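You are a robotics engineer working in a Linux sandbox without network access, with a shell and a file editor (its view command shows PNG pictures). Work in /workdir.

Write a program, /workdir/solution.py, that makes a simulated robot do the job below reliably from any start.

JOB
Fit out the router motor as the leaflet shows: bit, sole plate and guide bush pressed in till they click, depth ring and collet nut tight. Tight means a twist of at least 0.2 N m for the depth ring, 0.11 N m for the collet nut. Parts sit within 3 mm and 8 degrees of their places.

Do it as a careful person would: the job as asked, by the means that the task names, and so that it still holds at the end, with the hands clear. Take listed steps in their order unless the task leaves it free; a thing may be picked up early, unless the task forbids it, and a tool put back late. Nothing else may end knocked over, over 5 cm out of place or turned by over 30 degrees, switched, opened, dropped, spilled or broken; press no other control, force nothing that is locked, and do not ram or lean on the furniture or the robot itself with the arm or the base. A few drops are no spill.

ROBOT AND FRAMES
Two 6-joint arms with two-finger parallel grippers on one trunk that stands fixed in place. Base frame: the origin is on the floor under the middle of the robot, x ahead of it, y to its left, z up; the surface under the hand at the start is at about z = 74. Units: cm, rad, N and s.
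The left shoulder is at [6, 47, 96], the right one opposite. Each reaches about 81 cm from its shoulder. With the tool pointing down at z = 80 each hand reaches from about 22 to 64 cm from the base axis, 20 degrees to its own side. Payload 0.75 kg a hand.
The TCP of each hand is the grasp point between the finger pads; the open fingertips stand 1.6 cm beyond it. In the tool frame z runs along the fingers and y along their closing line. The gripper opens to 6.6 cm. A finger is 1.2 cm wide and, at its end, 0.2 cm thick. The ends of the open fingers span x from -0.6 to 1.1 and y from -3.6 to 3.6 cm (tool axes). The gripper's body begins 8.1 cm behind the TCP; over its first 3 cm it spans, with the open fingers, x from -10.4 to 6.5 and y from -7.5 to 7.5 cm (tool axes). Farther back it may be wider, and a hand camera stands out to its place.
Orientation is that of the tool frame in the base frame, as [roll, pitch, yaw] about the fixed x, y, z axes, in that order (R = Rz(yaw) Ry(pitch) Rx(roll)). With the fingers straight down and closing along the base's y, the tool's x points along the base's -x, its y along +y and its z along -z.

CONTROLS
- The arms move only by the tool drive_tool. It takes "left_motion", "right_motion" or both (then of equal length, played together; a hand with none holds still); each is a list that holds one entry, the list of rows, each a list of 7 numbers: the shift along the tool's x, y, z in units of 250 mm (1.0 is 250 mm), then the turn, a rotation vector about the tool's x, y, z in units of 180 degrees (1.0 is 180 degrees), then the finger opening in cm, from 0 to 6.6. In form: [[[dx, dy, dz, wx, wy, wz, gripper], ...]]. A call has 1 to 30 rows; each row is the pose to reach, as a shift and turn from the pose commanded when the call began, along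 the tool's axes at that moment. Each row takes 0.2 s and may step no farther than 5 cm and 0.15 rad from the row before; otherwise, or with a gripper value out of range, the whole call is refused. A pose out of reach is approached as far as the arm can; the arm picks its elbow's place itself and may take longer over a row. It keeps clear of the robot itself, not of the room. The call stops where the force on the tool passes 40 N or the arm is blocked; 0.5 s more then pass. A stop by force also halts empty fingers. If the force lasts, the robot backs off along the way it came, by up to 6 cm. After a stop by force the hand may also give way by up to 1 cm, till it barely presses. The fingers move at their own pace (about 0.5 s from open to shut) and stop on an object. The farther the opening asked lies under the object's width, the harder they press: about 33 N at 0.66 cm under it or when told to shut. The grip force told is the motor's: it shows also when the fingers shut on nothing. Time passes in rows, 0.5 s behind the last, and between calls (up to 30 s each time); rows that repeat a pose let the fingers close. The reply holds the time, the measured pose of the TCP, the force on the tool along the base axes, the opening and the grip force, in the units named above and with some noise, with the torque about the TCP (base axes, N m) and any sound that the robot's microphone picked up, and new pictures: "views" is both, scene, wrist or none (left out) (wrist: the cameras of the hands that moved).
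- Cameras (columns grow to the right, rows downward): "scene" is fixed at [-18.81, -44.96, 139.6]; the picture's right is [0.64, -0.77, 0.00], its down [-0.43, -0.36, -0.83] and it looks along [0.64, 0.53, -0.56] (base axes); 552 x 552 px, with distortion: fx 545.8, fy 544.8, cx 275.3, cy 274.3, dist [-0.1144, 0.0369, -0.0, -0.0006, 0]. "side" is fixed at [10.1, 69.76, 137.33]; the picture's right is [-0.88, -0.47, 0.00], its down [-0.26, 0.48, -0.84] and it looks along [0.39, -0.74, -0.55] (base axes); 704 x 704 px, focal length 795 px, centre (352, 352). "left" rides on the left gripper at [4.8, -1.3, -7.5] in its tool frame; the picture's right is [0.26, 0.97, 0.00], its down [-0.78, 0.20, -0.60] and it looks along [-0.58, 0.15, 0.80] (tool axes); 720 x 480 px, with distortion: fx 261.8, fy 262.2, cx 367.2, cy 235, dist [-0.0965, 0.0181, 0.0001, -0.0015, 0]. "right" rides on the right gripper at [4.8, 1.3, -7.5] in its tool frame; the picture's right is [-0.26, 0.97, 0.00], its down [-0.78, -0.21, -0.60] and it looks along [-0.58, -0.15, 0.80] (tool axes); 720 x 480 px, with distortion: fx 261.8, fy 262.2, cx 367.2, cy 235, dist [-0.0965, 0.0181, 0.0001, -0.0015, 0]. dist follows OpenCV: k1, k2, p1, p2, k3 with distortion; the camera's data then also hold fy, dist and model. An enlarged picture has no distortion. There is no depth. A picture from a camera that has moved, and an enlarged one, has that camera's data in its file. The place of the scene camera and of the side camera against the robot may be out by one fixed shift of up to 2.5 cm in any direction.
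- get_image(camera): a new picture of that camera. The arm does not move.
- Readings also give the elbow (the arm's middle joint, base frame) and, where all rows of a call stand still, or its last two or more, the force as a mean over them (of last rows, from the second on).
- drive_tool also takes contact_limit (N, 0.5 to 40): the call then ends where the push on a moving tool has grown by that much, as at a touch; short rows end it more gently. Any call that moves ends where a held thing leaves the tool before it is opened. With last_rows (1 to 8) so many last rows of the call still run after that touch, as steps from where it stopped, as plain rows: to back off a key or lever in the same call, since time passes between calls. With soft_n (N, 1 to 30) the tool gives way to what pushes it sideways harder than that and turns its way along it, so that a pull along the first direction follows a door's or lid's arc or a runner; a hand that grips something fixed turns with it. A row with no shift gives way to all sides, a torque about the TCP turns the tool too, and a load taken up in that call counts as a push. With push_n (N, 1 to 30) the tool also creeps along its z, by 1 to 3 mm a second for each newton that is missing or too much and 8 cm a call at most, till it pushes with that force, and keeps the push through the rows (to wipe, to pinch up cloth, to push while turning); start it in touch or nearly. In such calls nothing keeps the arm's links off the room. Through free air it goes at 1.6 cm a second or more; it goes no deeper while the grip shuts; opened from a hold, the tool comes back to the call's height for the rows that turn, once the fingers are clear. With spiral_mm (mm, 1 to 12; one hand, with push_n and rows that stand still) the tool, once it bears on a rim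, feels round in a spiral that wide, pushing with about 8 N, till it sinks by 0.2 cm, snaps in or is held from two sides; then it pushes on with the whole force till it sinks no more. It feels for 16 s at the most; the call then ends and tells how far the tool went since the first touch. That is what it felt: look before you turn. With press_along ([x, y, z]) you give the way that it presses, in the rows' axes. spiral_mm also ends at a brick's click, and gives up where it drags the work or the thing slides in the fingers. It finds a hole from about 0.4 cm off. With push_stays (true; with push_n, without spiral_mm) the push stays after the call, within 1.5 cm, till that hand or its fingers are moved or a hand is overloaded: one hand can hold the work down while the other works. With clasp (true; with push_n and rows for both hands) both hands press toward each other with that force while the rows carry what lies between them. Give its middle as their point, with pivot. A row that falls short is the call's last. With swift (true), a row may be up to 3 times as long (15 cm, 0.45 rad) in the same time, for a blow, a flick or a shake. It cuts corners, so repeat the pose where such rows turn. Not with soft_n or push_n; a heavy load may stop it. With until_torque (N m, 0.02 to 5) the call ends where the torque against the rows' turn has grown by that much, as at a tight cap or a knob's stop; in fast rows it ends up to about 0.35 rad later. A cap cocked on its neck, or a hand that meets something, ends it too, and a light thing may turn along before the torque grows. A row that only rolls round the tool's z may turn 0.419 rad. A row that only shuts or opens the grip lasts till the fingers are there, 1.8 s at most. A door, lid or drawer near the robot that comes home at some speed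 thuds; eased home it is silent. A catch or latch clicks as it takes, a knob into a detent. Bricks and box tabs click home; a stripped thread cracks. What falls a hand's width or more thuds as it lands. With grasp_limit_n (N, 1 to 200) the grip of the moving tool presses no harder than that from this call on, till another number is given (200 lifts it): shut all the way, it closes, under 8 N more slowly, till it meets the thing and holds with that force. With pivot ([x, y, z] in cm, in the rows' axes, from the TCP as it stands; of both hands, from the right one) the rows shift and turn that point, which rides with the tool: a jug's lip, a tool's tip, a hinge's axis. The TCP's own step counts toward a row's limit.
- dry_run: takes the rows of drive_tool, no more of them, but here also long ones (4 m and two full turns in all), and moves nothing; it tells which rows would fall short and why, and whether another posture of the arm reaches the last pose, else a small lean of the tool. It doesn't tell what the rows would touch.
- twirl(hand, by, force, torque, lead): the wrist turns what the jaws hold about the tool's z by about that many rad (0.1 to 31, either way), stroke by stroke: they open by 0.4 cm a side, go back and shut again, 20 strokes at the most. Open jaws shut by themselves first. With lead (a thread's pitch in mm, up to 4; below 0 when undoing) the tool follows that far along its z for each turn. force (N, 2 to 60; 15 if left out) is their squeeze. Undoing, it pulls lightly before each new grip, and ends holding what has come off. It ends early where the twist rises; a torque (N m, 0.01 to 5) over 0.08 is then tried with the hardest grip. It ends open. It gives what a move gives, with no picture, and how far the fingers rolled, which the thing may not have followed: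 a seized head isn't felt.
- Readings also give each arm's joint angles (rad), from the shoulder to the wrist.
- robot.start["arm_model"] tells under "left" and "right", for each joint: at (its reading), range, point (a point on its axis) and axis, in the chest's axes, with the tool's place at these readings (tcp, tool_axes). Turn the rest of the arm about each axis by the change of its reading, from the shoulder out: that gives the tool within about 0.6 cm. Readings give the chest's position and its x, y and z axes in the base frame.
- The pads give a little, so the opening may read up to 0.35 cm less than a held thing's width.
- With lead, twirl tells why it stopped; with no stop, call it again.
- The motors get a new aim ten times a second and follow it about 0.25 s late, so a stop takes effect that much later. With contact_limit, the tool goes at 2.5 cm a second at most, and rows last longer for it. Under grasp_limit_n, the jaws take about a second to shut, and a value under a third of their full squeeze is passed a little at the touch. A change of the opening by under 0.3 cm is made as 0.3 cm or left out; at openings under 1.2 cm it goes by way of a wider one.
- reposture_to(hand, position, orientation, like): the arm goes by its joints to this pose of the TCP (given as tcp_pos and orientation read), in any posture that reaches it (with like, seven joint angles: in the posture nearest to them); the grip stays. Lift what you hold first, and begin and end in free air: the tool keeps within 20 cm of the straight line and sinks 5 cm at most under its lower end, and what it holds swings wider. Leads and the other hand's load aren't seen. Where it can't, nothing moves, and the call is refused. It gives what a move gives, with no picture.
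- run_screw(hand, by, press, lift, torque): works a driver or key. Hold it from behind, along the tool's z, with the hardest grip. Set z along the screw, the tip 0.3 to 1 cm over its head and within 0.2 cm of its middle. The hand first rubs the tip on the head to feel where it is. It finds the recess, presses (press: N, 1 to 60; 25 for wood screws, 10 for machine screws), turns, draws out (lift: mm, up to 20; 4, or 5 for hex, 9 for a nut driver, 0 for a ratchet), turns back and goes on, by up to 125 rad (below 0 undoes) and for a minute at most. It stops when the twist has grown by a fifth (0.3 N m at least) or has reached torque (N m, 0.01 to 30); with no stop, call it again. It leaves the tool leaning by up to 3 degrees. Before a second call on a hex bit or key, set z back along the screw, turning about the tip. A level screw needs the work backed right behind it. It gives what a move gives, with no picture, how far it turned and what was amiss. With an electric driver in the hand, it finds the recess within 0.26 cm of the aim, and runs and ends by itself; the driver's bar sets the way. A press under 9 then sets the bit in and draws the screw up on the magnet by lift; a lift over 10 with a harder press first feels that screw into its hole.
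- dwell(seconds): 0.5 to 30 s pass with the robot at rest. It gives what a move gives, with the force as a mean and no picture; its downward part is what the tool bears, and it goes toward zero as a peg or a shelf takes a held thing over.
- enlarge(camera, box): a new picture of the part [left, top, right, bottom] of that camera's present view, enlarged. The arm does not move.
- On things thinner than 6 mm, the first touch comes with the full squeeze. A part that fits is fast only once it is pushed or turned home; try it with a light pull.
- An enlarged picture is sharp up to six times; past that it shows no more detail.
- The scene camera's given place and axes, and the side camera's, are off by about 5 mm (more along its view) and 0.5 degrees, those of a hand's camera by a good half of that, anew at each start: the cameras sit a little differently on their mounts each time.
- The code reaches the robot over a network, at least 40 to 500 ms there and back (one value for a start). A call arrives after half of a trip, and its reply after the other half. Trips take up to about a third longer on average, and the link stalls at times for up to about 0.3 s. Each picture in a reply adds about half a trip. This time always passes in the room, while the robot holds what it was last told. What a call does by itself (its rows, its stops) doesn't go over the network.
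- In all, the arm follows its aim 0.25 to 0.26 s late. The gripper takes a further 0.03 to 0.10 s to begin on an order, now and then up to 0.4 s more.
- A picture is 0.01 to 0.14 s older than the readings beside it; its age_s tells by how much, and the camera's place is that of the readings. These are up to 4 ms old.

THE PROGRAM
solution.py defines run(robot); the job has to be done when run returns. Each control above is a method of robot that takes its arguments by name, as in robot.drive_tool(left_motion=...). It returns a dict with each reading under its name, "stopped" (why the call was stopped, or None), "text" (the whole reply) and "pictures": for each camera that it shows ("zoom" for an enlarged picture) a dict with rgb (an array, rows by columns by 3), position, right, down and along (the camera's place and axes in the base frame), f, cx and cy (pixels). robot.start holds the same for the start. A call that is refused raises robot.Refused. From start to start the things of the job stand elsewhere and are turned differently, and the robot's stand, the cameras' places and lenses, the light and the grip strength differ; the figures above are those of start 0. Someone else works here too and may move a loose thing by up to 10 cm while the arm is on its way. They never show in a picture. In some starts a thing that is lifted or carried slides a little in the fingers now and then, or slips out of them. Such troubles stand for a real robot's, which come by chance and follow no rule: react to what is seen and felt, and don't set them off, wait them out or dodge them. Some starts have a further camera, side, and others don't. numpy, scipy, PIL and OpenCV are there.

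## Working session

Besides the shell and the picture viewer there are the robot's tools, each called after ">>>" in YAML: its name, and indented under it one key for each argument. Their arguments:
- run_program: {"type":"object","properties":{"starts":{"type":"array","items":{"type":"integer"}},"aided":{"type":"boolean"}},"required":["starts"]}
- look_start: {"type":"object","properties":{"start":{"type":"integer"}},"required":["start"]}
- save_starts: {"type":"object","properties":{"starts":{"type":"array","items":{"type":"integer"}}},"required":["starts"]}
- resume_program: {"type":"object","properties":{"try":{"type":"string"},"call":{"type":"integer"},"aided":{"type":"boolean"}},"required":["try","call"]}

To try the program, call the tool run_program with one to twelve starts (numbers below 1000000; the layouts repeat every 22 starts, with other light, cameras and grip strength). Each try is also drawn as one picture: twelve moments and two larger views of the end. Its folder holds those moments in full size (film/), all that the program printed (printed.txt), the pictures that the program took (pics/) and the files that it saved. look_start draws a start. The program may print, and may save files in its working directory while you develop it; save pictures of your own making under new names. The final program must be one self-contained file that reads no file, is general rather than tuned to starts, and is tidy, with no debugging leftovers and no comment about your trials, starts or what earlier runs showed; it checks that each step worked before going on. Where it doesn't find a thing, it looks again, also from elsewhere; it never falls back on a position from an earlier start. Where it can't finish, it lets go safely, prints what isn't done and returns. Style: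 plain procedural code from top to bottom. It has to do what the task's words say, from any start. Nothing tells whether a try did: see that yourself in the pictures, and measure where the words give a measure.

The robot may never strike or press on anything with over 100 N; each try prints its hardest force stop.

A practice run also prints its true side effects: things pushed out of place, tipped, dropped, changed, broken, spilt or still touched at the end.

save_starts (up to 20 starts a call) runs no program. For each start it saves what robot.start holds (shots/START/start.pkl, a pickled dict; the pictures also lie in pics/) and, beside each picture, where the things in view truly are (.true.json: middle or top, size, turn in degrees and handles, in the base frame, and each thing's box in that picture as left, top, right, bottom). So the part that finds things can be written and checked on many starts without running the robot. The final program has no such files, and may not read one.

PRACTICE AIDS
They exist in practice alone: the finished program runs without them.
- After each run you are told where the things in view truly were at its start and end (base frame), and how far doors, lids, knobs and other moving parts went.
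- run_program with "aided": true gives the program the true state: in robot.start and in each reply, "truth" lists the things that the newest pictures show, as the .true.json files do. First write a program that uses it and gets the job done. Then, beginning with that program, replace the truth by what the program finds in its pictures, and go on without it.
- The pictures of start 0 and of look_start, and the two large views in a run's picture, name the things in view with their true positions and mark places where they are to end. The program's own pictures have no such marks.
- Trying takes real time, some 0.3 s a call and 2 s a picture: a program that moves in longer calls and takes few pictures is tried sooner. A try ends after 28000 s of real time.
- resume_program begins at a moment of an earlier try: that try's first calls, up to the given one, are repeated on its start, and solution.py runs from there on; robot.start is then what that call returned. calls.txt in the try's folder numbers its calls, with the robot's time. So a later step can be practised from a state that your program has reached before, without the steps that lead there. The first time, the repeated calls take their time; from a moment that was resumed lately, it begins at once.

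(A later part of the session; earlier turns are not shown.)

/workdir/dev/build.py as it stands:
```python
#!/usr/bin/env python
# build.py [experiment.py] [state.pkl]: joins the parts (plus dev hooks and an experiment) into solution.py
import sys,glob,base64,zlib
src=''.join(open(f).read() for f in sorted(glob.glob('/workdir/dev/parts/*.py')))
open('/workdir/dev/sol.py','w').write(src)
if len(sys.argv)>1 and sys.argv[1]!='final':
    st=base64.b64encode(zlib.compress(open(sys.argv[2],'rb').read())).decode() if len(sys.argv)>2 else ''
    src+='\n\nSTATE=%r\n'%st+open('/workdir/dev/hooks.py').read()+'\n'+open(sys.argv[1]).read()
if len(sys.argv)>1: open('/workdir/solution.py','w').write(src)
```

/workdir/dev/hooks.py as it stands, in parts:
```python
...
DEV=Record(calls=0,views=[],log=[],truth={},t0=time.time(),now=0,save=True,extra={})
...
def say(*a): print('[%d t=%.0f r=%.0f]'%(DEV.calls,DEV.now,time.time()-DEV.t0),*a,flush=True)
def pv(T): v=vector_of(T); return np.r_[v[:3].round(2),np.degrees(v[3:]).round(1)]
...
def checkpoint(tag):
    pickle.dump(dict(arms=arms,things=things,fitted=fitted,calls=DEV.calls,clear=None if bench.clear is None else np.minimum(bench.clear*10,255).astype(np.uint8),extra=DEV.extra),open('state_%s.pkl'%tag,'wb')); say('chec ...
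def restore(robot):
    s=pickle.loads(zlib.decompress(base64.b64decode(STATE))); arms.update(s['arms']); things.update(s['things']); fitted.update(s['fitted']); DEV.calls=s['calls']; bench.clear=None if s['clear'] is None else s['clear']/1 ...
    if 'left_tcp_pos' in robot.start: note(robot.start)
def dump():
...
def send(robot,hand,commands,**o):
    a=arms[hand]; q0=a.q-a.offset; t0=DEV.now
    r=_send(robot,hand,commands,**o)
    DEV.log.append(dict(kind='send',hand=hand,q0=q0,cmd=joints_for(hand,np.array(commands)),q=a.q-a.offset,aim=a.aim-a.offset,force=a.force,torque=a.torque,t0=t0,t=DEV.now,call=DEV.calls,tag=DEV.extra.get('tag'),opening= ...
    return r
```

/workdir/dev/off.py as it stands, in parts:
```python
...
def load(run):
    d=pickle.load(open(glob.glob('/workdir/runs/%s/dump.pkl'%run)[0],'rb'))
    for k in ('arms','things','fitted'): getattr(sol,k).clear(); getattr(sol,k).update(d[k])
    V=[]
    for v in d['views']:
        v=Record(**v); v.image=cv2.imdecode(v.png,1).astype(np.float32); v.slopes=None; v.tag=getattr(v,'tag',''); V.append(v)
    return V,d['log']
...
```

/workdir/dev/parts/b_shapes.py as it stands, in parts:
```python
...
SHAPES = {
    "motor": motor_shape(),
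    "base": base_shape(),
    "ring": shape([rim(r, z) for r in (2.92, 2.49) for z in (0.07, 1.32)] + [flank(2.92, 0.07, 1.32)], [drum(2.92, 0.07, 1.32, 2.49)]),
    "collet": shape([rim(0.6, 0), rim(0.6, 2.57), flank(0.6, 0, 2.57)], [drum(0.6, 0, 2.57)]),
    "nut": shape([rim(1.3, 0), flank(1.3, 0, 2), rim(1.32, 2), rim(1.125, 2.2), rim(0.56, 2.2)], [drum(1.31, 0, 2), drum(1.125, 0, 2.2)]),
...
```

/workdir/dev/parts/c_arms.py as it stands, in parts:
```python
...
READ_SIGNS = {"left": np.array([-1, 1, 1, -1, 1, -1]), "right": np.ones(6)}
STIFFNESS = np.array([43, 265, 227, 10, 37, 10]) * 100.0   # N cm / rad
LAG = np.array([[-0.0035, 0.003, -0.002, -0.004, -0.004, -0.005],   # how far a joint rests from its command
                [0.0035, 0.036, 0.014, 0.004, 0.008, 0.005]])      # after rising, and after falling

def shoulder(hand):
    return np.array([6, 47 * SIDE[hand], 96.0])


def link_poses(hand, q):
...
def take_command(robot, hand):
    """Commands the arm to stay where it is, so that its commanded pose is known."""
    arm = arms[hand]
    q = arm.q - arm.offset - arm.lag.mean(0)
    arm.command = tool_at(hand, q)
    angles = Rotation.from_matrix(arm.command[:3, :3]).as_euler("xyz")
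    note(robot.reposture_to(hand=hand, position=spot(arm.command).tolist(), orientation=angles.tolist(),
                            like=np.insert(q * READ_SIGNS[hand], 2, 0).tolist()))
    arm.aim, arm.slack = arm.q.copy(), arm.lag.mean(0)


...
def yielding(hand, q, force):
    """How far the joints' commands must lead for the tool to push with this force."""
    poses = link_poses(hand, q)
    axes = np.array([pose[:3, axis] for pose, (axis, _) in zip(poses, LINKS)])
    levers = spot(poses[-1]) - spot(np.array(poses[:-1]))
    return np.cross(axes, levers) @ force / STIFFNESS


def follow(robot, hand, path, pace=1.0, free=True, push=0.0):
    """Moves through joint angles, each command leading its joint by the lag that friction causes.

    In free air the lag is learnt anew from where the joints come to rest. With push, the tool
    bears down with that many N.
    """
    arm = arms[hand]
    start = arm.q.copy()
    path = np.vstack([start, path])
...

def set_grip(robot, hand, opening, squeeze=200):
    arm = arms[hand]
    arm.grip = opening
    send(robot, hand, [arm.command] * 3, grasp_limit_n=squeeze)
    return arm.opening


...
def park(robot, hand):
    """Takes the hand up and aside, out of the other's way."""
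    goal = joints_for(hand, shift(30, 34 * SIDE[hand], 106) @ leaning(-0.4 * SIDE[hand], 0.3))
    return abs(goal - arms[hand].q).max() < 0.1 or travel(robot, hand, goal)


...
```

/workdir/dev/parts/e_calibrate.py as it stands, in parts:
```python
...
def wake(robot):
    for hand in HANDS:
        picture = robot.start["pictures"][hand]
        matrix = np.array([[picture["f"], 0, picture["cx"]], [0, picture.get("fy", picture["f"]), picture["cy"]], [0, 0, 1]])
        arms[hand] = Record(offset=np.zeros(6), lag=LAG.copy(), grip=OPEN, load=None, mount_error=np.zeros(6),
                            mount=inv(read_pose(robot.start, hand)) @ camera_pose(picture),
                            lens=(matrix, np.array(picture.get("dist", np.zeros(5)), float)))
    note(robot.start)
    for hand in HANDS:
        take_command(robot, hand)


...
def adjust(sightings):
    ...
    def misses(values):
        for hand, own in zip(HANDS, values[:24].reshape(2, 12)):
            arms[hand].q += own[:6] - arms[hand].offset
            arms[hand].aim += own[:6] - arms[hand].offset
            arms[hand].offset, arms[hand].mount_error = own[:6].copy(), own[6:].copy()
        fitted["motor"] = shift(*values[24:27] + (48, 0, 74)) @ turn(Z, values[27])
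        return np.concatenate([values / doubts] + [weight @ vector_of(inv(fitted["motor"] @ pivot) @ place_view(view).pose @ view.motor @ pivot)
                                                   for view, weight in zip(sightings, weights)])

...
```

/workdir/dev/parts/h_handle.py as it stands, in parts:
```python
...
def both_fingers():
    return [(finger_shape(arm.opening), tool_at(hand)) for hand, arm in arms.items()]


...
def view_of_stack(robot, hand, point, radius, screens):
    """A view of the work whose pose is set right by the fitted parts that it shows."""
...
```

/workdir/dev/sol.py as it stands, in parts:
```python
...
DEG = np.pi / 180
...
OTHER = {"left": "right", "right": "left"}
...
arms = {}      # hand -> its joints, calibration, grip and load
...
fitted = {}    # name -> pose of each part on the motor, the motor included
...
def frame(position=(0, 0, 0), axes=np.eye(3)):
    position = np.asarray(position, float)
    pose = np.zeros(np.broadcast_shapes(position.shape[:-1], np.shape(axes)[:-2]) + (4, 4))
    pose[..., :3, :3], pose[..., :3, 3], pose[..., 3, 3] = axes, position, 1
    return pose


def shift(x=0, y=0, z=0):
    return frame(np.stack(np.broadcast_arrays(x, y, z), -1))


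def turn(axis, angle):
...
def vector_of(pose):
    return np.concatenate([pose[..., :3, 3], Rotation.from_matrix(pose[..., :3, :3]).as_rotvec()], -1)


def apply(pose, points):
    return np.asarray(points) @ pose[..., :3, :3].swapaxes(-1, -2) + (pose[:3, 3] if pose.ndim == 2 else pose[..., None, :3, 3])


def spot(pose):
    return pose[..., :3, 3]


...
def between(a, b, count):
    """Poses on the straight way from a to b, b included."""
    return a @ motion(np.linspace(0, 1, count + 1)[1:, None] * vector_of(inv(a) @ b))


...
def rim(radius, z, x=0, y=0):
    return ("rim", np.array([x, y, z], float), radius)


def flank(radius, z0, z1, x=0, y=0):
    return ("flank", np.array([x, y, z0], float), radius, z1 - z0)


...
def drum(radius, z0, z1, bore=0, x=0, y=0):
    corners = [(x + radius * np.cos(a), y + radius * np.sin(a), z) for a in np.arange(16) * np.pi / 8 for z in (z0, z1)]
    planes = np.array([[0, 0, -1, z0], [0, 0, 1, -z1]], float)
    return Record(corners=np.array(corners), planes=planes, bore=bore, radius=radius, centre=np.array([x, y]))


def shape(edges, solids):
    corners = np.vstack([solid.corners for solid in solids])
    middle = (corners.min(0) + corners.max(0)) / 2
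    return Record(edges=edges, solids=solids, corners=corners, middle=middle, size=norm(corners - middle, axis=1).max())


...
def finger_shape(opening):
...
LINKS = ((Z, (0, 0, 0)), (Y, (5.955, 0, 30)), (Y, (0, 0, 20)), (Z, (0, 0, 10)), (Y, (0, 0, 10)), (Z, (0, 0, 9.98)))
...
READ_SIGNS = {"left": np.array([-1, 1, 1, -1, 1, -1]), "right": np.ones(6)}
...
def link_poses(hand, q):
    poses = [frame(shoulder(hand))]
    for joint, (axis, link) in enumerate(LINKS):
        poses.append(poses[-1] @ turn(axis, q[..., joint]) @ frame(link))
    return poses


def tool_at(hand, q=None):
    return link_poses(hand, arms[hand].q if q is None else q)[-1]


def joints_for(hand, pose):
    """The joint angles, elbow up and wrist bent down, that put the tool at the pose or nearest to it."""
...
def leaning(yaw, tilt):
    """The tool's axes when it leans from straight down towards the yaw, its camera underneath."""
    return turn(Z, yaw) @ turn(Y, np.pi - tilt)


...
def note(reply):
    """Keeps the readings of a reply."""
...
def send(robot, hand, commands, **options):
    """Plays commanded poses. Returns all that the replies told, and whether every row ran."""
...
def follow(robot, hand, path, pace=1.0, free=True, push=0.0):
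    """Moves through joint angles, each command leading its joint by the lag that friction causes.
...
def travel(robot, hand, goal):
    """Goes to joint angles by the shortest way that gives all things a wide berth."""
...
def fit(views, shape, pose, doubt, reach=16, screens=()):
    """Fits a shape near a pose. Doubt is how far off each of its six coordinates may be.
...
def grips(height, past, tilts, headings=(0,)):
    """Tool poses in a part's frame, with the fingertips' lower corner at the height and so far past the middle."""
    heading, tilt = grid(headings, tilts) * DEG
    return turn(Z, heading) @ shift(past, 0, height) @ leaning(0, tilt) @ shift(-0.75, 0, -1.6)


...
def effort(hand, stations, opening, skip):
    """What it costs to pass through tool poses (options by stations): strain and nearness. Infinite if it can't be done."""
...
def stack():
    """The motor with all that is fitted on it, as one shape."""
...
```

```bash
cd /workdir/dev; cat > x4.py <<'E'
def taus(h):
    a=arms[h]; P=link_poses(h,a.q); ax=np.array([p[:3,k] for p,(k,_) in zip(P,LINKS)]); lev=(spot(P[-1])-spot(np.array(P[:-1])))/100
    return np.cross(ax,lev)@a.force+ax@a.torque
def experiment(robot):
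    h='left'; arm=arms[h]
    c0=arm.command.copy(); p0=spot(tool_at(h)).copy()
    def rep(tag):
        r=DEV.last; q=np.delete(r['left_joint angles'],2)*READ_SIGNS[h]
        print(tag,(spot(tool_at(h))-p0).round(2),'F',arm.force,'T',arm.torque,'lag',(1000*(q-joints_for(h,arm.command))).round(0),'tau',taus(h).round(2))
    print(arm.q)
    for dz in (0,0,-.3,-.6,-.9,-1.2,-1.5,-2,-1.5,-1,-.5,0,.5,1,1.5,2,2.5):
        send(robot,h,[shift(z=dz)@c0]*3); rep('%4.1f'%dz)
E
python build.py x4.py ../runs/012_start0/state_down.pkl
```

```text
(no output)
```

>>> resume_program:
  try: "012_start0"
  call: 128

```text
start 0: the program ran to its end; ended at 167 s after 17 calls; force stops 0; side effects: trim ring is still touched; picture: runs/015_start0/film.png
truly, at the start (base frame, cm): collet middle [40.4, -30.8, 75.3], turned -179.0 degrees; router base middle [31.2, 23.5, 78.8], turned 74.0 degrees; chip shield middle [47.0, -24.8, 76.9], turned -3.0 degrees; depth ring middle [32.5, -0.5, 74.7], turned 117.0 degrees; collet nut middle [33.2, -14.2, 75.1], turned -5.0 degrees; template bit middle [47.2, -19.7, 77.6], turned -93.0 degrees; sole plate middle [47.4, 30.1, 75.8], turned -51.0 degrees; guide bush middle [31.4, -26.1, 74.7], turned -121.0 degrees; collet block middle [47.2, -19.7, 74.9], turned -93.0 degrees; leaflet middle [67.1, 4.9, 87.3], turned -96.0 degrees; sole rest middle [47.4, 30.1, 74.7], turned -51.0 degrees
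truly, at the end (base frame, cm): collet middle [40.4, -30.8, 75.3], turned -179.0 degrees; router base middle [31.2, 23.5, 78.8], turned 74.0 degrees; chip shield middle [47.0, -24.8, 76.9], turned -3.0 degrees; depth ring middle [47.5, -1.0, 84.0], turned 59.0 degrees; collet nut middle [33.2, -14.2, 75.1], turned -5.0 degrees; template bit middle [47.2, -19.7, 77.6], turned -93.0 degrees; sole plate middle [47.4, 30.1, 75.8], turned -51.0 degrees; guide bush middle [31.4, -26.1, 74.7], turned -121.0 degrees; leaflet middle [67.1, 4.9, 87.3], turned -96.0 degrees; collet block middle [47.2, -19.7, 74.9], turned -93.0 degrees; sole rest middle [47.4, 30.1, 74.7], turned -51.0 degrees
  0.01 -0.  ] F [-9.  10.8 12.8] T [ 0.08  0.31 -0.12] lag [ -0.   4.  -4.   6.  17. -11.] tau [ 0.11 -6.18 -0.47 -0.2   1.18 -0.11]
 0.0 [-0.01  0.01  0.  ] F [-7.4  9.8 11.7] T [ 0.02  0.26 -0.19] lag [-0.  4. -4.  6. 17. -9.] tau [ 0.37 -5.77 -0.68 -0.16  0.95 -0.04]
-0.3 [-0.01 -0.   -0.01] F [-10.2  12.3  12.9] T [ 0.13  0.34 -0.14] lag [ -0.  -1.  -3.   9.  20. -13.] tau [ 0.14 -5.97  0.12 -0.1   1.4  -0.1 ]
-0.6 [-0.   -0.01 -0.01] F [-11.9  15.3  14.7] T [ 0.09  0.42 -0.2 ] lag [ -0.  -7.  -2.  11.  21. -14.] tau [ 0.52 -6.7   0.44 -0.07  1.66 -0.13]
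-0.9 [ 0.02 -0.04 -0.04] F [-15.7  18.8  17.4] T [ 0.05  0.49 -0.23] lag [  2. -12.  -2.   7.  24. -13.] tau [ 0.14 -7.8   0.96 -0.09  2.24 -0.17]
-1.2 [ 0.04 -0.06 -0.03] F [-16.4  18.5  19.2] T [ 0.04  0.49 -0.21] lag [  2. -17.  -0.   6.  23. -14.] tau [-0.29 -8.9   0.35 -0.22  2.28 -0.19]
-1.5 [ 0.06 -0.08 -0.05] F [-17.6  20.9  21.5] T [ 0.02  0.47 -0.23] lag [  2. -21.  -1.   9.  25. -17.] tau [  0.12 -10.09   0.18  -0.21   2.34  -0.17]
-2.0 [ 0.07 -0.17 -0.13] F [-18.8  21.   21.8] T [ 0.05  0.49 -0.27] lag [  2. -29.   0.   9.  26. -19.] tau [ -0.46 -10.13   0.39  -0.19   2.59  -0.15]
-1.5 [ 0.07 -0.16 -0.12] F [-13.9  13.5  19.7] T [-0.18  0.29 -0.17] lag [ -0. -19.   1.  -3.  18.  -6.] tau [ -1.15 -10.09  -1.7   -0.55   1.78  -0.13]
-1.0 [ 0.05 -0.15 -0.12] F [-7.9  8.7 14.1] T [-0.25  0.19 -0.14] lag [ -2. -12.  -2.   4.  11. -15.] tau [-0.27 -7.56 -1.95 -0.5   0.88 -0.1 ]
-0.5 [ 0.06 -0.16 -0.11] F [-6.8  3.2  9.2] T [-0.27  0.04  0.03] lag [ -4.  -2.  -2.   2.   6. -11.] tau [-1.86 -5.12 -1.55 -0.55  0.81 -0.12]
 0.0 [ 0.05 -0.16 -0.11] F [-1.6 -2.5  6. ] T [-0.37 -0.04  0.03] lag [-5.  7. -2. -0.  0. -9.] tau [-1.76 -4.1  -2.75 -0.69  0.03 -0.09]
 0.5 [ 0.03 -0.15 -0.09] F [  5.7 -10.4   0.9] T [-0.35 -0.13  0.05] lag [ -5.  14.  -2. -10.  -5.   4.] tau [-1.56 -2.15 -4.04 -0.76 -1.01 -0.04]
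 1.0 [-0.   -0.15 -0.08] F [  6.9 -12.6  -1.9] T [-0.35 -0.25  0.14] lag [ -7.  23.  -2.  -6. -10.  -1.] tau [-1.81 -0.75 -3.76 -0.7  -1.25 -0.02]
 1.5 [-0.01 -0.14 -0.06] F [ 10.7 -16.9  -5.2] T [-0.36 -0.28  0.13] lag [ -9.  31.  -1. -11. -15.   5.] tau [-1.8   0.66 -4.23 -0.73 -1.76  0.  ]
 2.0 [-0.02 -0.09 -0.01] F [ 12.3 -18.3  -6.1] T [-0.31 -0.33  0.12] lag [ -9.  40.  -2. -13. -17.  11.] tau [-1.64  1.   -4.52 -0.68 -2.05  0.05]
 2.5 [-0.02 -0.06  0.11] F [ 14.5 -21.2  -6. ] T [-0.33 -0.35  0.13] lag [ -9.  44.   1. -15. -21.  10.] tau [-1.79  0.54 -5.64 -0.84 -2.5   0.05]
[145 t=167 r=46] end
```

```bash
cd /workdir/dev; cat > x4.py <<'E'
def experiment(robot):
    h='left'; arm=arms[h]
    for T in (shift(42,8,92)@leaning(-60*DEG,45*DEG),shift(42,12,92)@leaning(-100*DEG,35*DEG)):
        q0=joints_for(h,T); print(q0)
        travel(robot,h,q0-0.05); follow(robot,h,[q0])
        c=q0-arm.offset-arm.lag.mean(0); C=tool_at(h,c)
        send(robot,h,[C]); note(robot.dwell(seconds=30)); note(robot.dwell(seconds=30))
        def rep(tag):
            r=DEV.last; q=np.delete(r['left_joint angles'],2)*READ_SIGNS[h]
            print(tag,(np.array(r['left_tcp_pos'])-spot(C)).round(2),'lag',(1000*(q-joints_for(h,arm.command))).round(0),r['time'])
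        rep('rest')
        for k in range(1,9):
            send(robot,h,[shift(0.03*k,0.03*k)@C]); note(robot.dwell(seconds=30)); rep('drive %.2f'%(.03*k))
        for k in range(7,-1,-1):
            arm.command=shift(0.03*k,0.03*k)@C; q=joints_for(h,arm.command)
            robot.reposture_to(hand=h,position=spot(arm.command).tolist(),orientation=Rotation.from_matrix(arm.command[:3,:3]).as_euler('xyz').tolist(),like=np.insert(q*READ_SIGNS[h],2,0).tolist())
            note(robot.dwell(seconds=30)); rep('repos %.2f'%(.03*k))
E
python build.py x4.py ../runs/011_start0/state_survey.pkl
```

```text
(no output)
```

>>> resume_program:
  try: "011_start0"
  call: 71

```text
start 0: the program ran to its end; ended at 1234 s after 74 calls; force stops 0; side effects: none; picture: runs/016_start0/film.png
truly, at the start (base frame, cm): collet middle [40.4, -30.8, 75.3], turned -179.0 degrees; router base middle [31.2, 23.5, 78.8], turned 74.0 degrees; chip shield middle [47.0, -24.8, 76.9], turned -3.0 degrees; depth ring middle [32.5, -0.5, 74.7], turned 117.0 degrees; collet nut middle [33.2, -14.2, 75.1], turned -5.0 degrees; template bit middle [47.2, -19.7, 77.6], turned -93.0 degrees; sole plate middle [47.4, 30.1, 75.8], turned -51.0 degrees; guide bush middle [31.4, -26.1, 74.7], turned -121.0 degrees; collet block middle [47.2, -19.7, 74.9], turned -93.0 degrees; leaflet middle [67.1, 4.9, 87.3], turned -96.0 degrees; sole rest middle [47.4, 30.1, 74.7], turned -51.0 degrees
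truly, at the end (base frame, cm): collet middle [40.4, -30.8, 75.3], turned -179.0 degrees; router base middle [31.2, 23.5, 78.8], turned 74.0 degrees; chip shield middle [47.0, -24.8, 76.9], turned -3.0 degrees; depth ring middle [32.5, -0.5, 74.7], turned 117.0 degrees; collet nut middle [33.2, -14.2, 75.1], turned -5.0 degrees; template bit middle [47.2, -19.7, 77.6], turned -93.0 degrees; sole plate middle [47.4, 30.1, 75.8], turned -51.0 degrees; guide bush middle [31.4, -26.1, 74.7], turned -121.0 degrees; sole rest middle [47.4, 30.1, 74.7], turned -51.0 degrees; leaflet middle [67.1, 4.9, 87.3], turned -96.0 degrees; collet block middle [47.2, -19.7, 74.9], turned -93.0 degrees
[-0.746  0.3    1.865 -0.788  0.3    0.981]
rest [-0.2   0.23 -1.18] lag [  2.  15.  11. -17.  -2.  20.] 163.5
drive 0.03 [-0.13  0.2  -1.09] lag [  1.  15.   8. -14.  -0.  15.] 195.0
drive 0.06 [-0.13  0.21 -1.09] lag [ -1.  15.   8. -12.  -1.  13.] 226.3
drive 0.09 [-0.13  0.21 -1.09] lag [ -2.  15.   8. -11.  -2.  12.] 257.7
drive 0.12 [-0.11  0.27 -1.13] lag [ -1.  15.  11. -12.  -3.  12.] 289.2
drive 0.15 [-0.02  0.31 -1.02] lag [ 1. 15.  7. -9. -1. 11.] 320.6
drive 0.18 [-0.02  0.38 -1.09] lag [  0.  15.   9. -10.  -1.   9.] 352.1
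drive 0.21 [-0.01  0.39 -1.08] lag [ -1.  15.   9. -11.  -2.   9.] 383.5
drive 0.24 [-0.01  0.39 -1.07] lag [ -2.  15.   9. -10.  -3.   7.] 414.9
repos 0.21 [-0.01  0.39 -1.07] lag [ -1.  15.   9. -11.  -2.   9.] 446.3
repos 0.18 [ 0.    0.3  -1.04] lag [  0.  15.   7. -10.  -2.  11.] 477.7
repos 0.15 [ 0.    0.3  -1.06] lag [  1.  15.   7. -11.  -1.  13.] 509.1
repos 0.12 [-0.07  0.33 -1.11] lag [  0.  15.  11. -12.  -1.  15.] 540.5
repos 0.09 [-0.07  0.24 -1.08] lag [  0.  17.   8. -16.  -2.  17.] 571.9
repos 0.06 [-0.08  0.24 -1.1 ] lag [  1.  17.   8. -17.  -1.  16.] 603.3
repos 0.03 [-0.14  0.22 -1.14] lag [  1.  15.  10. -13.  -2.  12.] 634.8
repos 0.00 [-0.16  0.16 -1.07] lag [ -0.  15.   8. -10.  -2.  10.] 666.2
[-0.558  0.417  1.59  -0.684  1.     1.528]
rest [-0.16  0.17 -1.16] lag [ 0. 19.  5.  6. -0.  1.] 731.5
drive 0.03 [-0.09  0.1  -1.11] lag [-1. 21.  2.  6.  1. -2.] 762.9
drive 0.06 [-0.04  0.15 -1.1 ] lag [-1. 20.  1.  6.  0. -2.] 794.3
drive 0.09 [-0.01  0.2  -1.09] lag [-2. 20.  1.  8.  2. -3.] 825.8
drive 0.12 [ 0.    0.2  -1.11] lag [-0. 20.  2.  8.  1. -3.] 857.1
drive 0.15 [ 0.    0.2  -1.11] lag [-1. 19.  2.  7.  0. -4.] 888.6
drive 0.18 [ 0.07  0.3  -1.08] lag [-0. 19.  3.  7.  1. -4.] 920.0
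drive 0.21 [ 0.08  0.31 -1.07] lag [-1. 19.  3.  7. -0. -3.] 951.4
drive 0.24 [ 0.12  0.38 -1.07] lag [-0. 18.  2.  7.  1. -4.] 982.8
repos 0.21 [ 0.1   0.39 -1.09] lag [ 1. 19.  3.  7.  2. -3.] 1014.2
repos 0.18 [ 0.    0.35 -1.13] lag [-0. 17.  6.  7.  1. -2.] 1045.6
repos 0.15 [ 0.02  0.28 -1.06] lag [-1. 19.  4.  7.  0. -2.] 1077.0
repos 0.12 [-0.01  0.27 -1.08] lag [-0. 20.  4.  8.  1. -1.] 1108.4
repos 0.09 [-0.01  0.27 -1.07] lag [ 0. 18.  3.  8.  2. -1.] 1139.8
repos 0.06 [-0.14  0.23 -1.13] lag [-1. 18.  6.  8.  0. -0.] 1171.2
repos 0.03 [-0.11  0.16 -1.07] lag [-1. 19.  3.  8.  1.  0.] 1202.7
repos 0.00 [-0.15  0.16 -1.09] lag [ 0. 19.  5.  8.  2. -1.] 1234.1
[145 t=1234 r=343] end
```

```bash
cd /workdir/dev; cat > x4.py <<'E'
def experiment(robot):
    h='left'; arm=arms[h]
    for T in (shift(42,8,92)@leaning(-60*DEG,45*DEG),):
        q0=joints_for(h,T); print(q0)
        travel(robot,h,q0-0.05); follow(robot,h,[q0])
        c=q0-arm.offset-arm.lag.mean(0); C=tool_at(h,c)
        send(robot,h,[C]); note(robot.dwell(seconds=20))
        def rep(tag):
            r=DEV.last; q=np.delete(r['left_joint angles'],2)*READ_SIGNS[h]
            print(tag,(np.array(r['left_tcp_pos'])-spot(C)).round(2),'q-c',(1000*(q-c)).round(0),'lag',(1000*(q-joints_for(h,arm.command))).round(0),Rotation.from_matrix(arm.command[:3,:3]).as_euler('xyz').round(4).tolist())
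        rep('rest')
        for k in range(1,13):
            send(robot,h,[C@turn(Z,.0015*k)]); note(robot.dwell(seconds=6)); rep('drive %d'%k)
        for k in range(11,-1,-1):
            arm.command=C@turn(Z,.0015*k); q=joints_for(h,arm.command)
            robot.reposture_to(hand=h,position=spot(arm.command).tolist(),orientation=Rotation.from_matrix(arm.command[:3,:3]).as_euler('xyz').tolist(),like=np.insert(q*READ_SIGNS[h],2,0).tolist())
            t=DEV.now; note(robot.dwell(seconds=6)); rep('repos %d %.1f'%(k,t))
E
python build.py x4.py ../runs/011_start0/state_survey.pkl
```

```text
(no output)
```

>>> resume_program:
  try: "011_start0"
  call: 71

```text
start 0: the program ran to its end; ended at 301 s after 52 calls; force stops 0; side effects: none; picture: runs/017_start0/film.png
truly, at the start (base frame, cm): collet middle [40.4, -30.8, 75.3], turned -179.0 degrees; router base middle [31.2, 23.5, 78.8], turned 74.0 degrees; chip shield middle [47.0, -24.8, 76.9], turned -3.0 degrees; depth ring middle [32.5, -0.5, 74.7], turned 117.0 degrees; collet nut middle [33.2, -14.2, 75.1], turned -5.0 degrees; template bit middle [47.2, -19.7, 77.6], turned -93.0 degrees; sole plate middle [47.4, 30.1, 75.8], turned -51.0 degrees; guide bush middle [31.4, -26.1, 74.7], turned -121.0 degrees; collet block middle [47.2, -19.7, 74.9], turned -93.0 degrees; leaflet middle [67.1, 4.9, 87.3], turned -96.0 degrees; sole rest middle [47.4, 30.1, 74.7], turned -51.0 degrees
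truly, at the end (base frame, cm): collet middle [40.4, -30.8, 75.3], turned -179.0 degrees; router base middle [31.2, 23.5, 78.8], turned 74.0 degrees; chip shield middle [47.0, -24.8, 76.9], turned -3.0 degrees; depth ring middle [32.5, -0.5, 74.7], turned 117.0 degrees; collet nut middle [33.2, -14.2, 75.1], turned -5.0 degrees; template bit middle [47.2, -19.7, 77.6], turned -93.0 degrees; sole plate middle [47.4, 30.1, 75.8], turned -51.0 degrees; guide bush middle [31.4, -26.1, 74.7], turned -121.0 degrees; leaflet middle [67.1, 4.9, 87.3], turned -96.0 degrees; sole rest middle [47.4, 30.1, 74.7], turned -51.0 degrees; collet block middle [47.2, -19.7, 74.9], turned -93.0 degrees
67, 2.1379]
drive 5 [-0.2   0.15 -1.17] q-c [ -2.  17.   5.  18.   2. -11.] lag [ -2.  17.   5.  18.   2. -19.] [-3.1184, 0.8267, 2.1357]
drive 6 [-0.17  0.15 -1.13] q-c [ -2.  17.   3.  23.   2. -15.] lag [ -2.  17.   3.  23.   2. -24.] [-3.12, 0.8268, 2.1335]
drive 7 [-0.16  0.12 -1.07] q-c [ -2.  17.   2.  23.   3. -15.] lag [ -2.  17.   2.  23.   3. -26.] [-3.1217, 0.8268, 2.1313]
drive 8 [-0.14  0.13 -1.12] q-c [-2. 15.  5. 18. -2. -6.] lag [ -2.  15.   5.  18.  -2. -18.] [-3.1233, 0.8268, 2.1291]
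drive 9 [-0.18  0.13 -1.1 ] q-c [-3. 15.  5. 18. -2. -6.] lag [ -3.  15.   5.  18.  -2. -20.] [-3.1249, 0.8269, 2.1269]
drive 10 [-0.19  0.13 -1.1 ] q-c [-3. 15.  5. 18. -4. -6.] lag [ -3.  15.   5.  18.  -4. -21.] [-3.1266, 0.8269, 2.1247]
drive 11 [-0.2   0.06 -1.02] q-c [ -0.  15.   3. -12.   5.  31.] lag [ -0.  15.   3. -12.   5.  14.] [-3.1282, 0.8269, 2.1224]
drive 12 [-0.18  0.05 -1.01] q-c [ -0.  17.   3. -12.   5.  31.] lag [ -0.  17.   3. -12.   5.  13.] [-3.1298, 0.8269, 2.1202]
repos 11 212.8 [-0.19  0.11 -1.06] q-c [  2.  17.   5. -17.   5.  38.] lag [  2.  17.   5. -17.   5.  21.] [-3.1282, 0.8269, 2.1224]
repos 10 220.2 [-0.19  0.1  -1.06] q-c [  2.  17.   5. -19.   5.  38.] lag [  2.  17.   5. -19.   5.  23.] [-3.1266, 0.8269, 2.1247]
repos 9 227.7 [-0.19  0.12 -1.08] q-c [  2.  17.   5. -19.   5.  38.] lag [  2.  17.   5. -19.   5.  24.] [-3.1249, 0.8269, 2.1269]
repos 8 235.1 [-0.16  0.16 -1.12] q-c [ 2. 17.  3.  6.  5.  6.] lag [ 2. 17.  3.  6.  5. -6.] [-3.1233, 0.8268, 2.1291]
repos 7 242.5 [-0.16  0.14 -1.1 ] q-c [ 2. 17.  3.  7.  5.  6.] lag [ 2. 17.  3.  7.  5. -5.] [-3.1217, 0.8268, 2.1313]
repos 6 249.9 [-0.16  0.12 -1.09] q-c [-0. 17.  3.  7.  5.  5.] lag [-0. 17.  3.  7.  5. -4.] [-3.12, 0.8268, 2.1335]
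repos 5 257.3 [-0.17  0.12 -1.09] q-c [-0. 17.  3.  7.  7.  5.] lag [-0. 17.  3.  7.  7. -3.] [-3.1184, 0.8267, 2.1357]
repos 4 264.7 [-0.17  0.11 -1.09] q-c [-0. 17.  3.  7.  7.  5.] lag [-0. 17.  3.  7.  7. -1.] [-3.1168, 0.8267, 2.1379]
repos 3 272.1 [-0.17  0.11 -1.09] q-c [-0. 17.  3.  7.  7.  5.] lag [-0. 17.  3.  7.  7.  0.] [-3.1151, 0.8267, 2.1402]
repos 2 279.5 [-0.2   0.16 -1.11] q-c [-0. 17.  7. -7.  2. 12.] lag [-0. 17.  7. -7.  2.  9.] [-3.1135, 0.8266, 2.1424]
repos 1 286.9 [-0.21  0.19 -1.15] q-c [-0. 15.  9. -7. -0. 12.] lag [-0. 15.  9. -7. -0. 10.] [-3.1119, 0.8266, 2.1446]
repos 0 294.3 [-0.21  0.19 -1.15] q-c [-0. 15.  9. -5. -0. 10.] lag [-0. 15.  9. -5. -0. 10.] [-3.1103, 0.8265, 2.1468]
[123 t=301 r=66] end
```

```bash
cd /workdir/dev; python - <<'E'
p='parts/c_arms.py'; s=open(p).read()
a=s.index('def follow('); b=s.index('def set_grip(')
s=s[:a]+'''def follow(robot, hand, path, pace=1.0, free=True, push=0.0, rest=True):
    """Moves through joint angles, each command leading its joint by the lag that friction causes.

    With rest the lead is dropped at the end, else the joints creep on. In free air the lag is learnt
    anew from where they arrive. With push, the tool bears down with that many N.
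    """
    arm = arms[hand]
    path = np.vstack([arm.q, path])
    steps = vector_of(inv(tool_at(hand, path[:-1])) @ tool_at(hand, path[1:]))
    lengths = np.max([norm(steps[:, :3], axis=1) / 3.5, norm(steps[:, 3:], axis=1) / 0.13, abs(np.diff(path, axis=0)).max(1) / 0.25], 0)
    marks = np.r_[0, np.cumsum(lengths + 1e-9)]
    count = int(marks[-1] / pace) + 2
    speeds = np.minimum(np.minimum(np.arange(count), np.arange(count)[::-1]) + 1, 3)
    times = np.cumsum(speeds) / speeds.sum() * marks[-1]
    aims = np.stack([np.interp(times, marks, angles) for angles in path.T], 1)
    ways = np.clip(np.diff(np.vstack([path[0], aims]), axis=0) / np.diff(np.r_[0, times])[:, None] * marks[-1] / NOTICED, -1, 1)
    last = ways[-1] * SLOW
    aims, ways = np.vstack([aims, path[[-1] * 3]]), np.vstack([ways, ways[-1], last, 0 * last if rest else last])
    commands = aims - arm.offset - arm.sag + ways * arm.drag + [yielding(hand, q, (0, 0, -push)) for q in aims]
    told, done = send(robot, hand, tool_at(hand, commands))
    if done and free:
        miss = np.clip(arm.q - path[-1], -0.01, 0.01) * (abs(last) == 1)
        arm.sag, arm.drag = arm.sag + 0.25 * miss, arm.drag - 0.25 * miss * last
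    return told, done


def go_straight(robot, hand, goal, **how):
    return follow(robot, hand, joints_for(hand, between(tool_at(hand), goal, 12)), **how)


def rest(robot, hand):
    arm = arms[hand]
    return send(robot, hand, [tool_at(hand, arm.q - arm.offset - arm.sag)])


def approach(robot, hand, goal, way=(0, 0, -1), step=0.1, kp=0.4, ki=0.5, rows=1):
    """Closes in on the goal along a way in short steps, steering out all drift. Returns how far short it stays."""
    arm, way = arms[hand], np.array(way, float)
    left = (spot(goal) - spot(tool_at(hand))) @ way
    go_straight(robot, hand, frame(-way * max(left - 3 * step, 0)) @ goal, pace=0.3, free=False, rest=False)
    start, lead, trail = arm.command, np.zeros(3), 0
    trace = []
    while True:
        miss = spot(goal) - spot(tool_at(hand))
        trail, left = max(0, trail + miss @ way - left), miss @ way
        trace.append(miss)
        if left < 0.3 * step or trail > 0.45:
            break
        aside, ahead = np.clip(miss - left * way, -0.25, 0.25), min(step, left + 0.3 * step)
        lead, trail = lead + ki * aside + ahead * way, 0.9 * trail + ahead
        if not send(robot, hand, [frame(lead + kp * aside) @ start] * rows)[1]:
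            break
    DEV.extra['trace'] = np.array(trace)
    rest(robot, hand)
    return left


'''+s[b:]
a=s.index('LAG = np.array'); b=s.index('\n\n\ndef shoulder')
s=s[:a]+'''SAG = np.array([0, 0.019, 0.006, 0, 0.001, 0])                 # how far a joint at rest settles from its command
DRAG = np.array([0.003, 0.017, 0.008, 0.005, 0.006, 0.005])    # how far it trails besides while it moves
NOTICED = np.array([0.002, 0.002, 0.002, 0.01, 0.004, 0.01])   # the least move that is worth a lead
SLOW = np.array([0, 1, 1, 0, 0, 0])                            # the joints that take long to settle by themselves'''+s[b:]
s=s.replace("q = arm.q - arm.offset - arm.lag.mean(0)","q = arm.q - arm.offset - arm.sag").replace("    arm.aim, arm.slack = arm.q.copy(), arm.lag.mean(0)\n","")
s=s.replace("np.array([43, 265, 227, 10, 37, 10])","np.array([150, 200, 200, 27, 100, 8])")
open(p,'w').write(s)
p='parts/e_calibrate.py'; s=open(p).read()
s=s.replace("lag=LAG.copy(), ","sag=SAG, drag=DRAG, ").replace("            arms[hand].aim += own[:6] - arms[hand].offset\n","")
open(p,'w').write(s)
p='hooks.py'; s=open(p).read()
s=s.replace("aim=a.aim-a.offset,","").replace("    if 'left_tcp_pos' in robot.start","    for a in arms.values():\n        if not hasattr(a,'sag'): a.sag,a.drag=SAG,DRAG\n    if 'left_tcp_pos' in robot.start")
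open(p,'w').write(s)
E
cat > x4.py <<'E'
def experiment(robot):
    rng=np.random.default_rng(1)
    for h,T in (('left',shift(44,3,95)@leaning(-70*DEG,45*DEG)),('left',shift(44,3,96)@leaning(-10*DEG,62*DEG)),('right',shift(44,-3,95)@leaning(80*DEG,35*DEG))):
        arm=arms[h]; park(robot,OTHER[h]); print(joints_for(h,T))
        travel(robot,h,joints_for(h,shift(z=5)@T))
        for kp,ki,rows in ((0.4,0.5,1),(0.8,0.4,1),(0.3,0.3,3)):
            go_straight(robot,h,shift(z=3)@T)
            go_straight(robot,h,shift(*rng.uniform(-.2,.2,2),1.6)@T,pace=.5)
            approach(robot,h,T,kp=kp,ki=ki,rows=rows)
            t=(100*DEV.extra['trace']).round().astype(int); print(kp,ki,rows,arm.sag[1:3],arm.drag[1:3]); 
            for r in t.T: print('   ',' '.join('%4d'%x for x in r))
            note(robot.dwell(seconds=3)); print('   after',pv(inv(frame(spot(T)))@tool_at(h)@inv(T)@frame(spot(T))))
E
python build.py x4.py ../runs/011_start0/state_survey.pkl
```

```text
(no output)
```

>>> resume_program:
  try: "011_start0"
  call: 71

```text
start 0: the program ran to its end; ended at 307 s after 164 calls; force stops 0; side effects: none; picture: runs/018_start0/film.png
truly, at the start (base frame, cm): collet middle [40.4, -30.8, 75.3], turned -179.0 degrees; router base middle [31.2, 23.5, 78.8], turned 74.0 degrees; chip shield middle [47.0, -24.8, 76.9], turned -3.0 degrees; depth ring middle [32.5, -0.5, 74.7], turned 117.0 degrees; collet nut middle [33.2, -14.2, 75.1], turned -5.0 degrees; template bit middle [47.2, -19.7, 77.6], turned -93.0 degrees; sole plate middle [47.4, 30.1, 75.8], turned -51.0 degrees; guide bush middle [31.4, -26.1, 74.7], turned -121.0 degrees; collet block middle [47.2, -19.7, 74.9], turned -93.0 degrees; leaflet middle [67.1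, 4.9, 87.3], turned -96.0 degrees; sole rest middle [47.4, 30.1, 74.7], turned -51.0 degrees
truly, at the end (base frame, cm): collet middle [40.4, -30.8, 75.3], turned -179.0 degrees; router base middle [31.2, 23.5, 78.8], turned 74.0 degrees; chip shield middle [47.0, -24.8, 76.9], turned -3.0 degrees; depth ring middle [32.5, -0.5, 74.7], turned 117.0 degrees; collet nut middle [33.2, -14.2, 75.1], turned -5.0 degrees; template bit middle [47.2, -19.7, 77.6], turned -93.0 degrees; sole plate middle [47.4, 30.1, 75.8], turned -51.0 degrees; guide bush middle [31.4, -26.1, 74.7], turned -121.0 degrees; collet block middle [47.2, -19.7, 74.9], turned -93.0 degrees; leaflet middle [67.1, 4.9, 87.3], turned -96.0 degrees; sole rest middle [47.4, 30.1, 74.7], turned -51.0 degrees
-7   18
   after [-0.01  0.04 -0.16 -0.2  -0.4  -0.8 ]
0.8 0.4 1 [0.021 0.007] [0.019 0.005]
       2    1   -1   -7  -15   -5   -4   -3   -3    1    2    2    8    6    1    0   -3    2    2   -1
      -5   -4   -2    3    9    5    5    5    4    5   10    9    3    4    1    1    1   -2    0    0
    -127 -128 -117 -109 -110  -95  -91  -86  -83  -81  -70  -66  -56  -52  -37  -32  -30  -13   -7    1
   after [-0.04  0.    0.   -0.4  -0.   -0.5 ]
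0.3 0.3 3 [0.021 0.01 ] [0.019 0.006]
      -9  -10   -8   -8   -6   -2   -3   -3    8    9    8    5    4    3    4    1    3
       1    2    5    7    9    5    7    8    0    2    2    5    5    4   10    8    7
    -100  -99  -99 -101  -99  -83  -81  -79  -58  -47  -44  -37  -28  -25  -14  -10    4
   after [-0.05 -0.02 -0.07 -0.1  -0.3  -0.6 ]
[-1.104  0.493  1.573  1.345  0.812 -1.81 ]
0.4 0.5 1 [0.023 0.005] [0.017 0.011]
       2    2    2    4    4    4    5
     -10  -10   -9  -11  -10   -9   -8
     -99  -99 -102  -98  -99 -101 -101
   after [-0.12  0.08  0.95 -0.5   0.8   0.4 ]
0.8 0.4 1 [0.023 0.006] [0.019 0.007]
      14   16    6    4    1    4    0    0   -1   -4
       3    0   -4   -5   -6   -4   -2   -3   -2    0
     -92  -68  -49  -41  -36  -25  -15   -9   -9    0
   after [-0.07  0.02 -0.05 -0.2   0.4   0.4 ]
0.3 0.3 3 [0.023 0.006] [0.018 0.008]
       5    7    9    5    5    7    3    3    0    1    0   -1   -1
      -3   -7   -3   -4   -5   -3   -3   -1    4    1    4    2    2
    -116 -112  -98  -81  -77  -53  -42  -28  -23  -21  -13   -7    4
   after [-0.02 -0.05 -0.01  0.    0.6   0.3 ]
[ 0.737  0.505  1.335  0.484  0.856 -0.897]
0.4 0.5 1 [0.019 0.008] [0.017 0.005]
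      -9  -11   -2    2    2   -1   -1    5    4    5
       3    2    8    3    2   -2   -3    4    1   -1
     -86  -84  -54  -54  -50  -47  -44  -23   -8    3
   after [-0.01  0.02 -0.12 -0.3   0.    0.  ]
0.8 0.4 1 [0.021 0.006] [0.019 0.007]
      -1    6    7    5   -1   -6  -10   -1    6    4    6
       2   12   10    7    7    3    0   -4    0    0    0
    -134 -110  -99  -75  -66  -67  -63  -50  -36  -25    2
   after [ 0.01  0.01  0.03 -0.9   0.2  -0.1 ]
0.3 0.3 3 [0.024 0.006] [0.021 0.006]
      -3   -6  -10  -14  -12  -16  -10   -8   -8   -7   -6    4    4    4    1    8
      -2    0   -2   -4    0   -1    3    4    2    2    2   -3   -4   -6   -8   -5
    -102 -101 -100  -97  -83  -79  -57  -52  -50  -46  -40  -21  -17  -16  -13    9
   after [-0.12  0.   -0.1  -0.   -0.2   0.  ]
[235 t=307 r=86] end
```

```bash
cat /workdir/runs/018_start0/printed.txt
```

```text
[-0.747  0.419  1.558 -0.678  0.541  0.953]
0.4 0.5 1 [0.019 0.01 ] [0.017 0.006]
     -17  -18  -15   -9    0    1   -2   -2    2    3    1    8   10    9    4    2    4    2    7    4
       2    3    6    3    3    2    5    7    1    3    7    5    8    6    3    3    0    1   -2   -2
    -122 -123 -122 -107  -90  -86  -89  -89  -76  -75  -75  -62  -41  -34  -38  -33  -21  -18   -7   18
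   after [-0.01  0.04 -0.16 -0.2  -0.4  -0.8 ]
0.8 0.4 1 [0.021 0.007] [0.019 0.005]
       2    1   -1   -7  -15   -5   -4   -3   -3    1    2    2    8    6    1    0   -3    2    2   -1
      -5   -4   -2    3    9    5    5    5    4    5   10    9    3    4    1    1    1   -2    0    0
    -127 -128 -117 -109 -110  -95  -91  -86  -83  -81  -70  -66  -56  -52  -37  -32  -30  -13   -7    1
   after [-0.04  0.    0.   -0.4  -0.   -0.5 ]
0.3 0.3 3 [0.021 0.01 ] [0.019 0.006]
      -9  -10   -8   -8   -6   -2   -3   -3    8    9    8    5    4    3    4    1    3
       1    2    5    7    9    5    7    8    0    2    2    5    5    4   10    8    7
    -100  -99  -99 -101  -99  -83  -81  -79  -58  -47  -44  -37  -28  -25  -14  -10    4
   after [-0.05 -0.02 -0.07 -0.1  -0.3  -0.6 ]
[-1.104  0.493  1.573  1.345  0.812 -1.81 ]
0.4 0.5 1 [0.023 0.005] [0.017 0.011]
       2    2    2    4    4    4    5
     -10  -10   -9  -11  -10   -9   -8
     -99  -99 -102  -98  -99 -101 -101
   after [-0.12  0.08  0.95 -0.5   0.8   0.4 ]
0.8 0.4 1 [0.023 0.006] [0.019 0.007]
      14   16    6    4    1    4    0    0   -1   -4
       3    0   -4   -5   -6   -4   -2   -3   -2    0
     -92  -68  -49  -41  -36  -25  -15   -9   -9    0
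   after [-0.07  0.02 -0.05 -0.2   0.4   0.4 ]
0.3 0.3 3 [0.023 0.006] [0.018 0.008]
       5    7    9    5    5    7    3    3    0    1    0   -1   -1
      -3   -7   -3   -4   -5   -3   -3   -1    4    1    4    2    2
    -116 -112  -98  -81  -77  -53  -42  -28  -23  -21  -13   -7    4
   after [-0.02 -0.05 -0.01  0.    0.6   0.3 ]
[ 0.737  0.505  1.335  0.484  0.856 -0.897]
0.4 0.5 1 [0.019 0.008] [0.017 0.005]
      -9  -11   -2    2    2   -1   -1    5    4    5
       3    2    8    3    2   -2   -3    4    1   -1
     -86  -84  -54  -54  -50  -47  -44  -23   -8    3
   after [-0.01  0.02 -0.12 -0.3   0.    0.  ]
0.8 0.4 1 [0.021 0.006] [0.019 0.007]
      -1    6    7    5   -1   -6  -10   -1    6    4    6
       2   12   10    7    7    3    0   -4    0    0    0
    -134 -110  -99  -75  -66  -67  -63  -50  -36  -25    2
   after [ 0.01  0.01  0.03 -0.9   0.2  -0.1 ]
0.3 0.3 3 [0.024 0.006] [0.021 0.006]
      -3   -6  -10  -14  -12  -16  -10   -8   -8   -7   -6    4    4    4    1    8
      -2    0   -2   -4    0   -1    3    4    2    2    2   -3   -4   -6   -8   -5
    -102 -101 -100  -97  -83  -79  -57  -52  -50  -46  -40  -21  -17  -16  -13    9
   after [-0.12  0.   -0.1  -0.   -0.2   0.  ]
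[235 t=307 r=86] end
```

```bash
cd /workdir/dev; cat >> off.py <<'E'
def edge_offsets(run,picks=None,name=None,shape=None,refit=True,reach=8):
    """per-edge signed offsets (cm) between model and picture, by parameter"""
    V,log=load(run); M=[l for l in log if l['kind']=='measure' and (name is None or l['name']==name)]
    out=[]
    for l in (M if picks is None else [M[k] for k in picks]):
        fitted.clear(); fitted.update(l['fitted']); st=stack(); F=[(finger_shape(o),T) for o,T in l['fingers']]
        vs=[]
        for i,P in zip(l['views'],l['poses']): v=V[i]; v.pose=P; vs.append(v)
        out.append((vs,l['pose'],F+[(st,fitted['motor'])]))
    return out
def tune(cases,make,x0,steps,rounds=3):
    x=np.array(x0,float)
    def score(x):
        sh=make(*x); return np.mean([fit(vs,sh,T,(.1,.1,.1,.03,.03,.03),6,sc)[1] for vs,T,sc in cases])
    best=score(x); print(x,best)
    for r in range(rounds):
        for j,st in enumerate(steps):
            for sg in (1,-1):
                while st:
                    y=x.copy(); y[j]+=sg*st/1.6**r; s=score(y)
                    if s>best+1e-4: x,best=y,s
                    else: break
        print(x,best)
    return x
E
cat > t6.py <<'E'
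from off import *
C=edge_offsets('012_start0',[0,1,3,4,6,8])
def make(ro,ri,z0,z1,rf): return shape([rim(ro,z0),rim(ro,z1),rim(ri,z0),rim(ri,z1),flank(rf,z0,z1)],[drum(min(ro,rf),z0,z1,ri)])
tune(C,make,(2.96,2.53,0.0,1.4,2.98),(.03,.03,0,.03,.03))
E
time python t6.py
```

```text
[2.96 2.53 0.   1.4  2.98] 0.6130308482538219
[2.9  2.53 0.   1.4  2.98] 0.6710371747866533
[2.9   2.549 0.    1.4   2.98 ] 0.6740555301308828
[2.9   2.549 0.    1.4   2.992] 0.6742963531094673
real	0m5.952s
user	0m5.995s
sys	0m0.127s
```

```bash
cd /workdir/dev; python - <<'E'
p='parts/b_shapes.py'; s=open(p).read()
s=s.replace('''shape([rim(r, z) for r in (2.92, 2.49) for z in (0.07, 1.32)] + [flank(2.92, 0.07, 1.32)], [drum(2.92, 0.07, 1.32, 2.49)])''','''shape([rim(r, z) for r in (2.9, 2.55) for z in (0, 1.4)] + [flank(2.98, 0, 1.4)], [drum(2.9, 0, 1.4, 2.55)])''')
open(p,'w').write(s)
p='parts/c_arms.py'; s=open(p).read()
s=s.replace("step=0.1, kp=0.4, ki=0.5, rows=1","step=0.12, kp=0.7, ki=0.4, rows=1")
s=s.replace("if left < 0.3 * step or trail > 0.45:","if left < 0.4 * step or trail > (0.3 if -arm.force @ way > 9 else 0.9):")
open(p,'w').write(s)
E
cat >> parts/h_handle.py <<'E'


def locate(robot, hand, name, doubt=(0.03, 0.03, 0.3, 0.02, 0.02, 0.001)):
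    """Finds a part that sits on the motor. Returns the share of its outline that shows, and its pose."""
    shape, pose = SHAPES[name], fitted.pop(name)
    view = view_of_stack(robot, hand, apply(pose, shape.middle), max(shape.size + 0.8, 3), both_fingers() + [(shape, pose)])
    screens = both_fingers() + [(stack(), fitted["motor"])]
    fits = [fit([view], shape, pose @ shift(z=up), doubt, 12, screens) for up in (-0.3, -0.15, 0, 0.15, 0.3)]
    seen, found, _ = max(fits, key=lambda result: result[1])
    DEV.log.append(dict(kind='measure', views=[view.index], poses=[view.pose], name=name, pose=seen, fingers=[(a.opening, tool_at(h)) for h, a in arms.items()], fitted=dict(fitted)))
    fitted[name] = pose
    return found, seen
E
cat > x5.py <<'E'
def twist_about(hand):
    a=arms[hand]; return a.torque[2]+np.cross(spot(tool_at(hand))-spot(fitted['motor']),a.force)[2]/100
def experiment(robot):
    h='left'; arm=arms[h]; name='ring'
    fitted[name]=fitted['motor']@shift(z=9.15); arm.load=None
    rest(robot,h); set_grip(robot,h,6.6)
    go_straight(robot,h,shift(z=1.5)@tool_at(h),pace=.4)
    park(robot,'right')
    g=grips(0.35,0.3,(38,))[0]
    H=np.arange(40,-140,-10)*DEG
    print(np.c_[np.degrees(H),effort(h,(fitted[name]@turn(Z,H)@g)[:,None],6.6,('ring',))].T)
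    h0,h1=0,-100; now=-70
    for k in range(14):
        f,seen=locate(robot,h,name); z=(inv(fitted['motor'])@seen)[2,3]; say('ring %.2f'%f,pv(inv(fitted['motor'])@seen),'z %.3f'%z)
        fitted[name]=fitted['motor']@shift(z=z)
        follow(robot,h,joints_for(h,fitted[name]@shift(z=1.4)@turn(Z,np.linspace(now,h0,14)*DEG)@g))
        go_straight(robot,h,fitted[name]@turn(Z,h0*DEG)@g,pace=.4)
        m=pv(inv(fitted[name]@turn(Z,h0*DEG))@tool_at(h)@inv(g))
        set_grip(robot,h,0); line='miss %s open %.2f '%(m[:3],arm.opening); tight=False
        for a in np.arange(h0,h1,-25):
            A=np.linspace(a,a-25,6)[1:]
            follow(robot,h,joints_for(h,fitted[name]@shift(z=(A-h0)/360*.3)@turn(Z,A*DEG)@g),free=False,rest=False); now=a-25
            t=twist_about(h); line+='| %.2f F%s '%(t,arm.force.round())
            if t>.5: tight=True; break
        say(line)
        if tight: break
        rest(robot,h); set_grip(robot,h,6.6); go_straight(robot,h,fitted[name]@shift(z=1.4)@turn(Z,now*DEG)@g,pace=.4)
    DEV.extra.update(now=now)
    checkpoint('tight')
E
python build.py x5.py ../runs/012_start0/state_down.pkl
```

```text
(no output)
```

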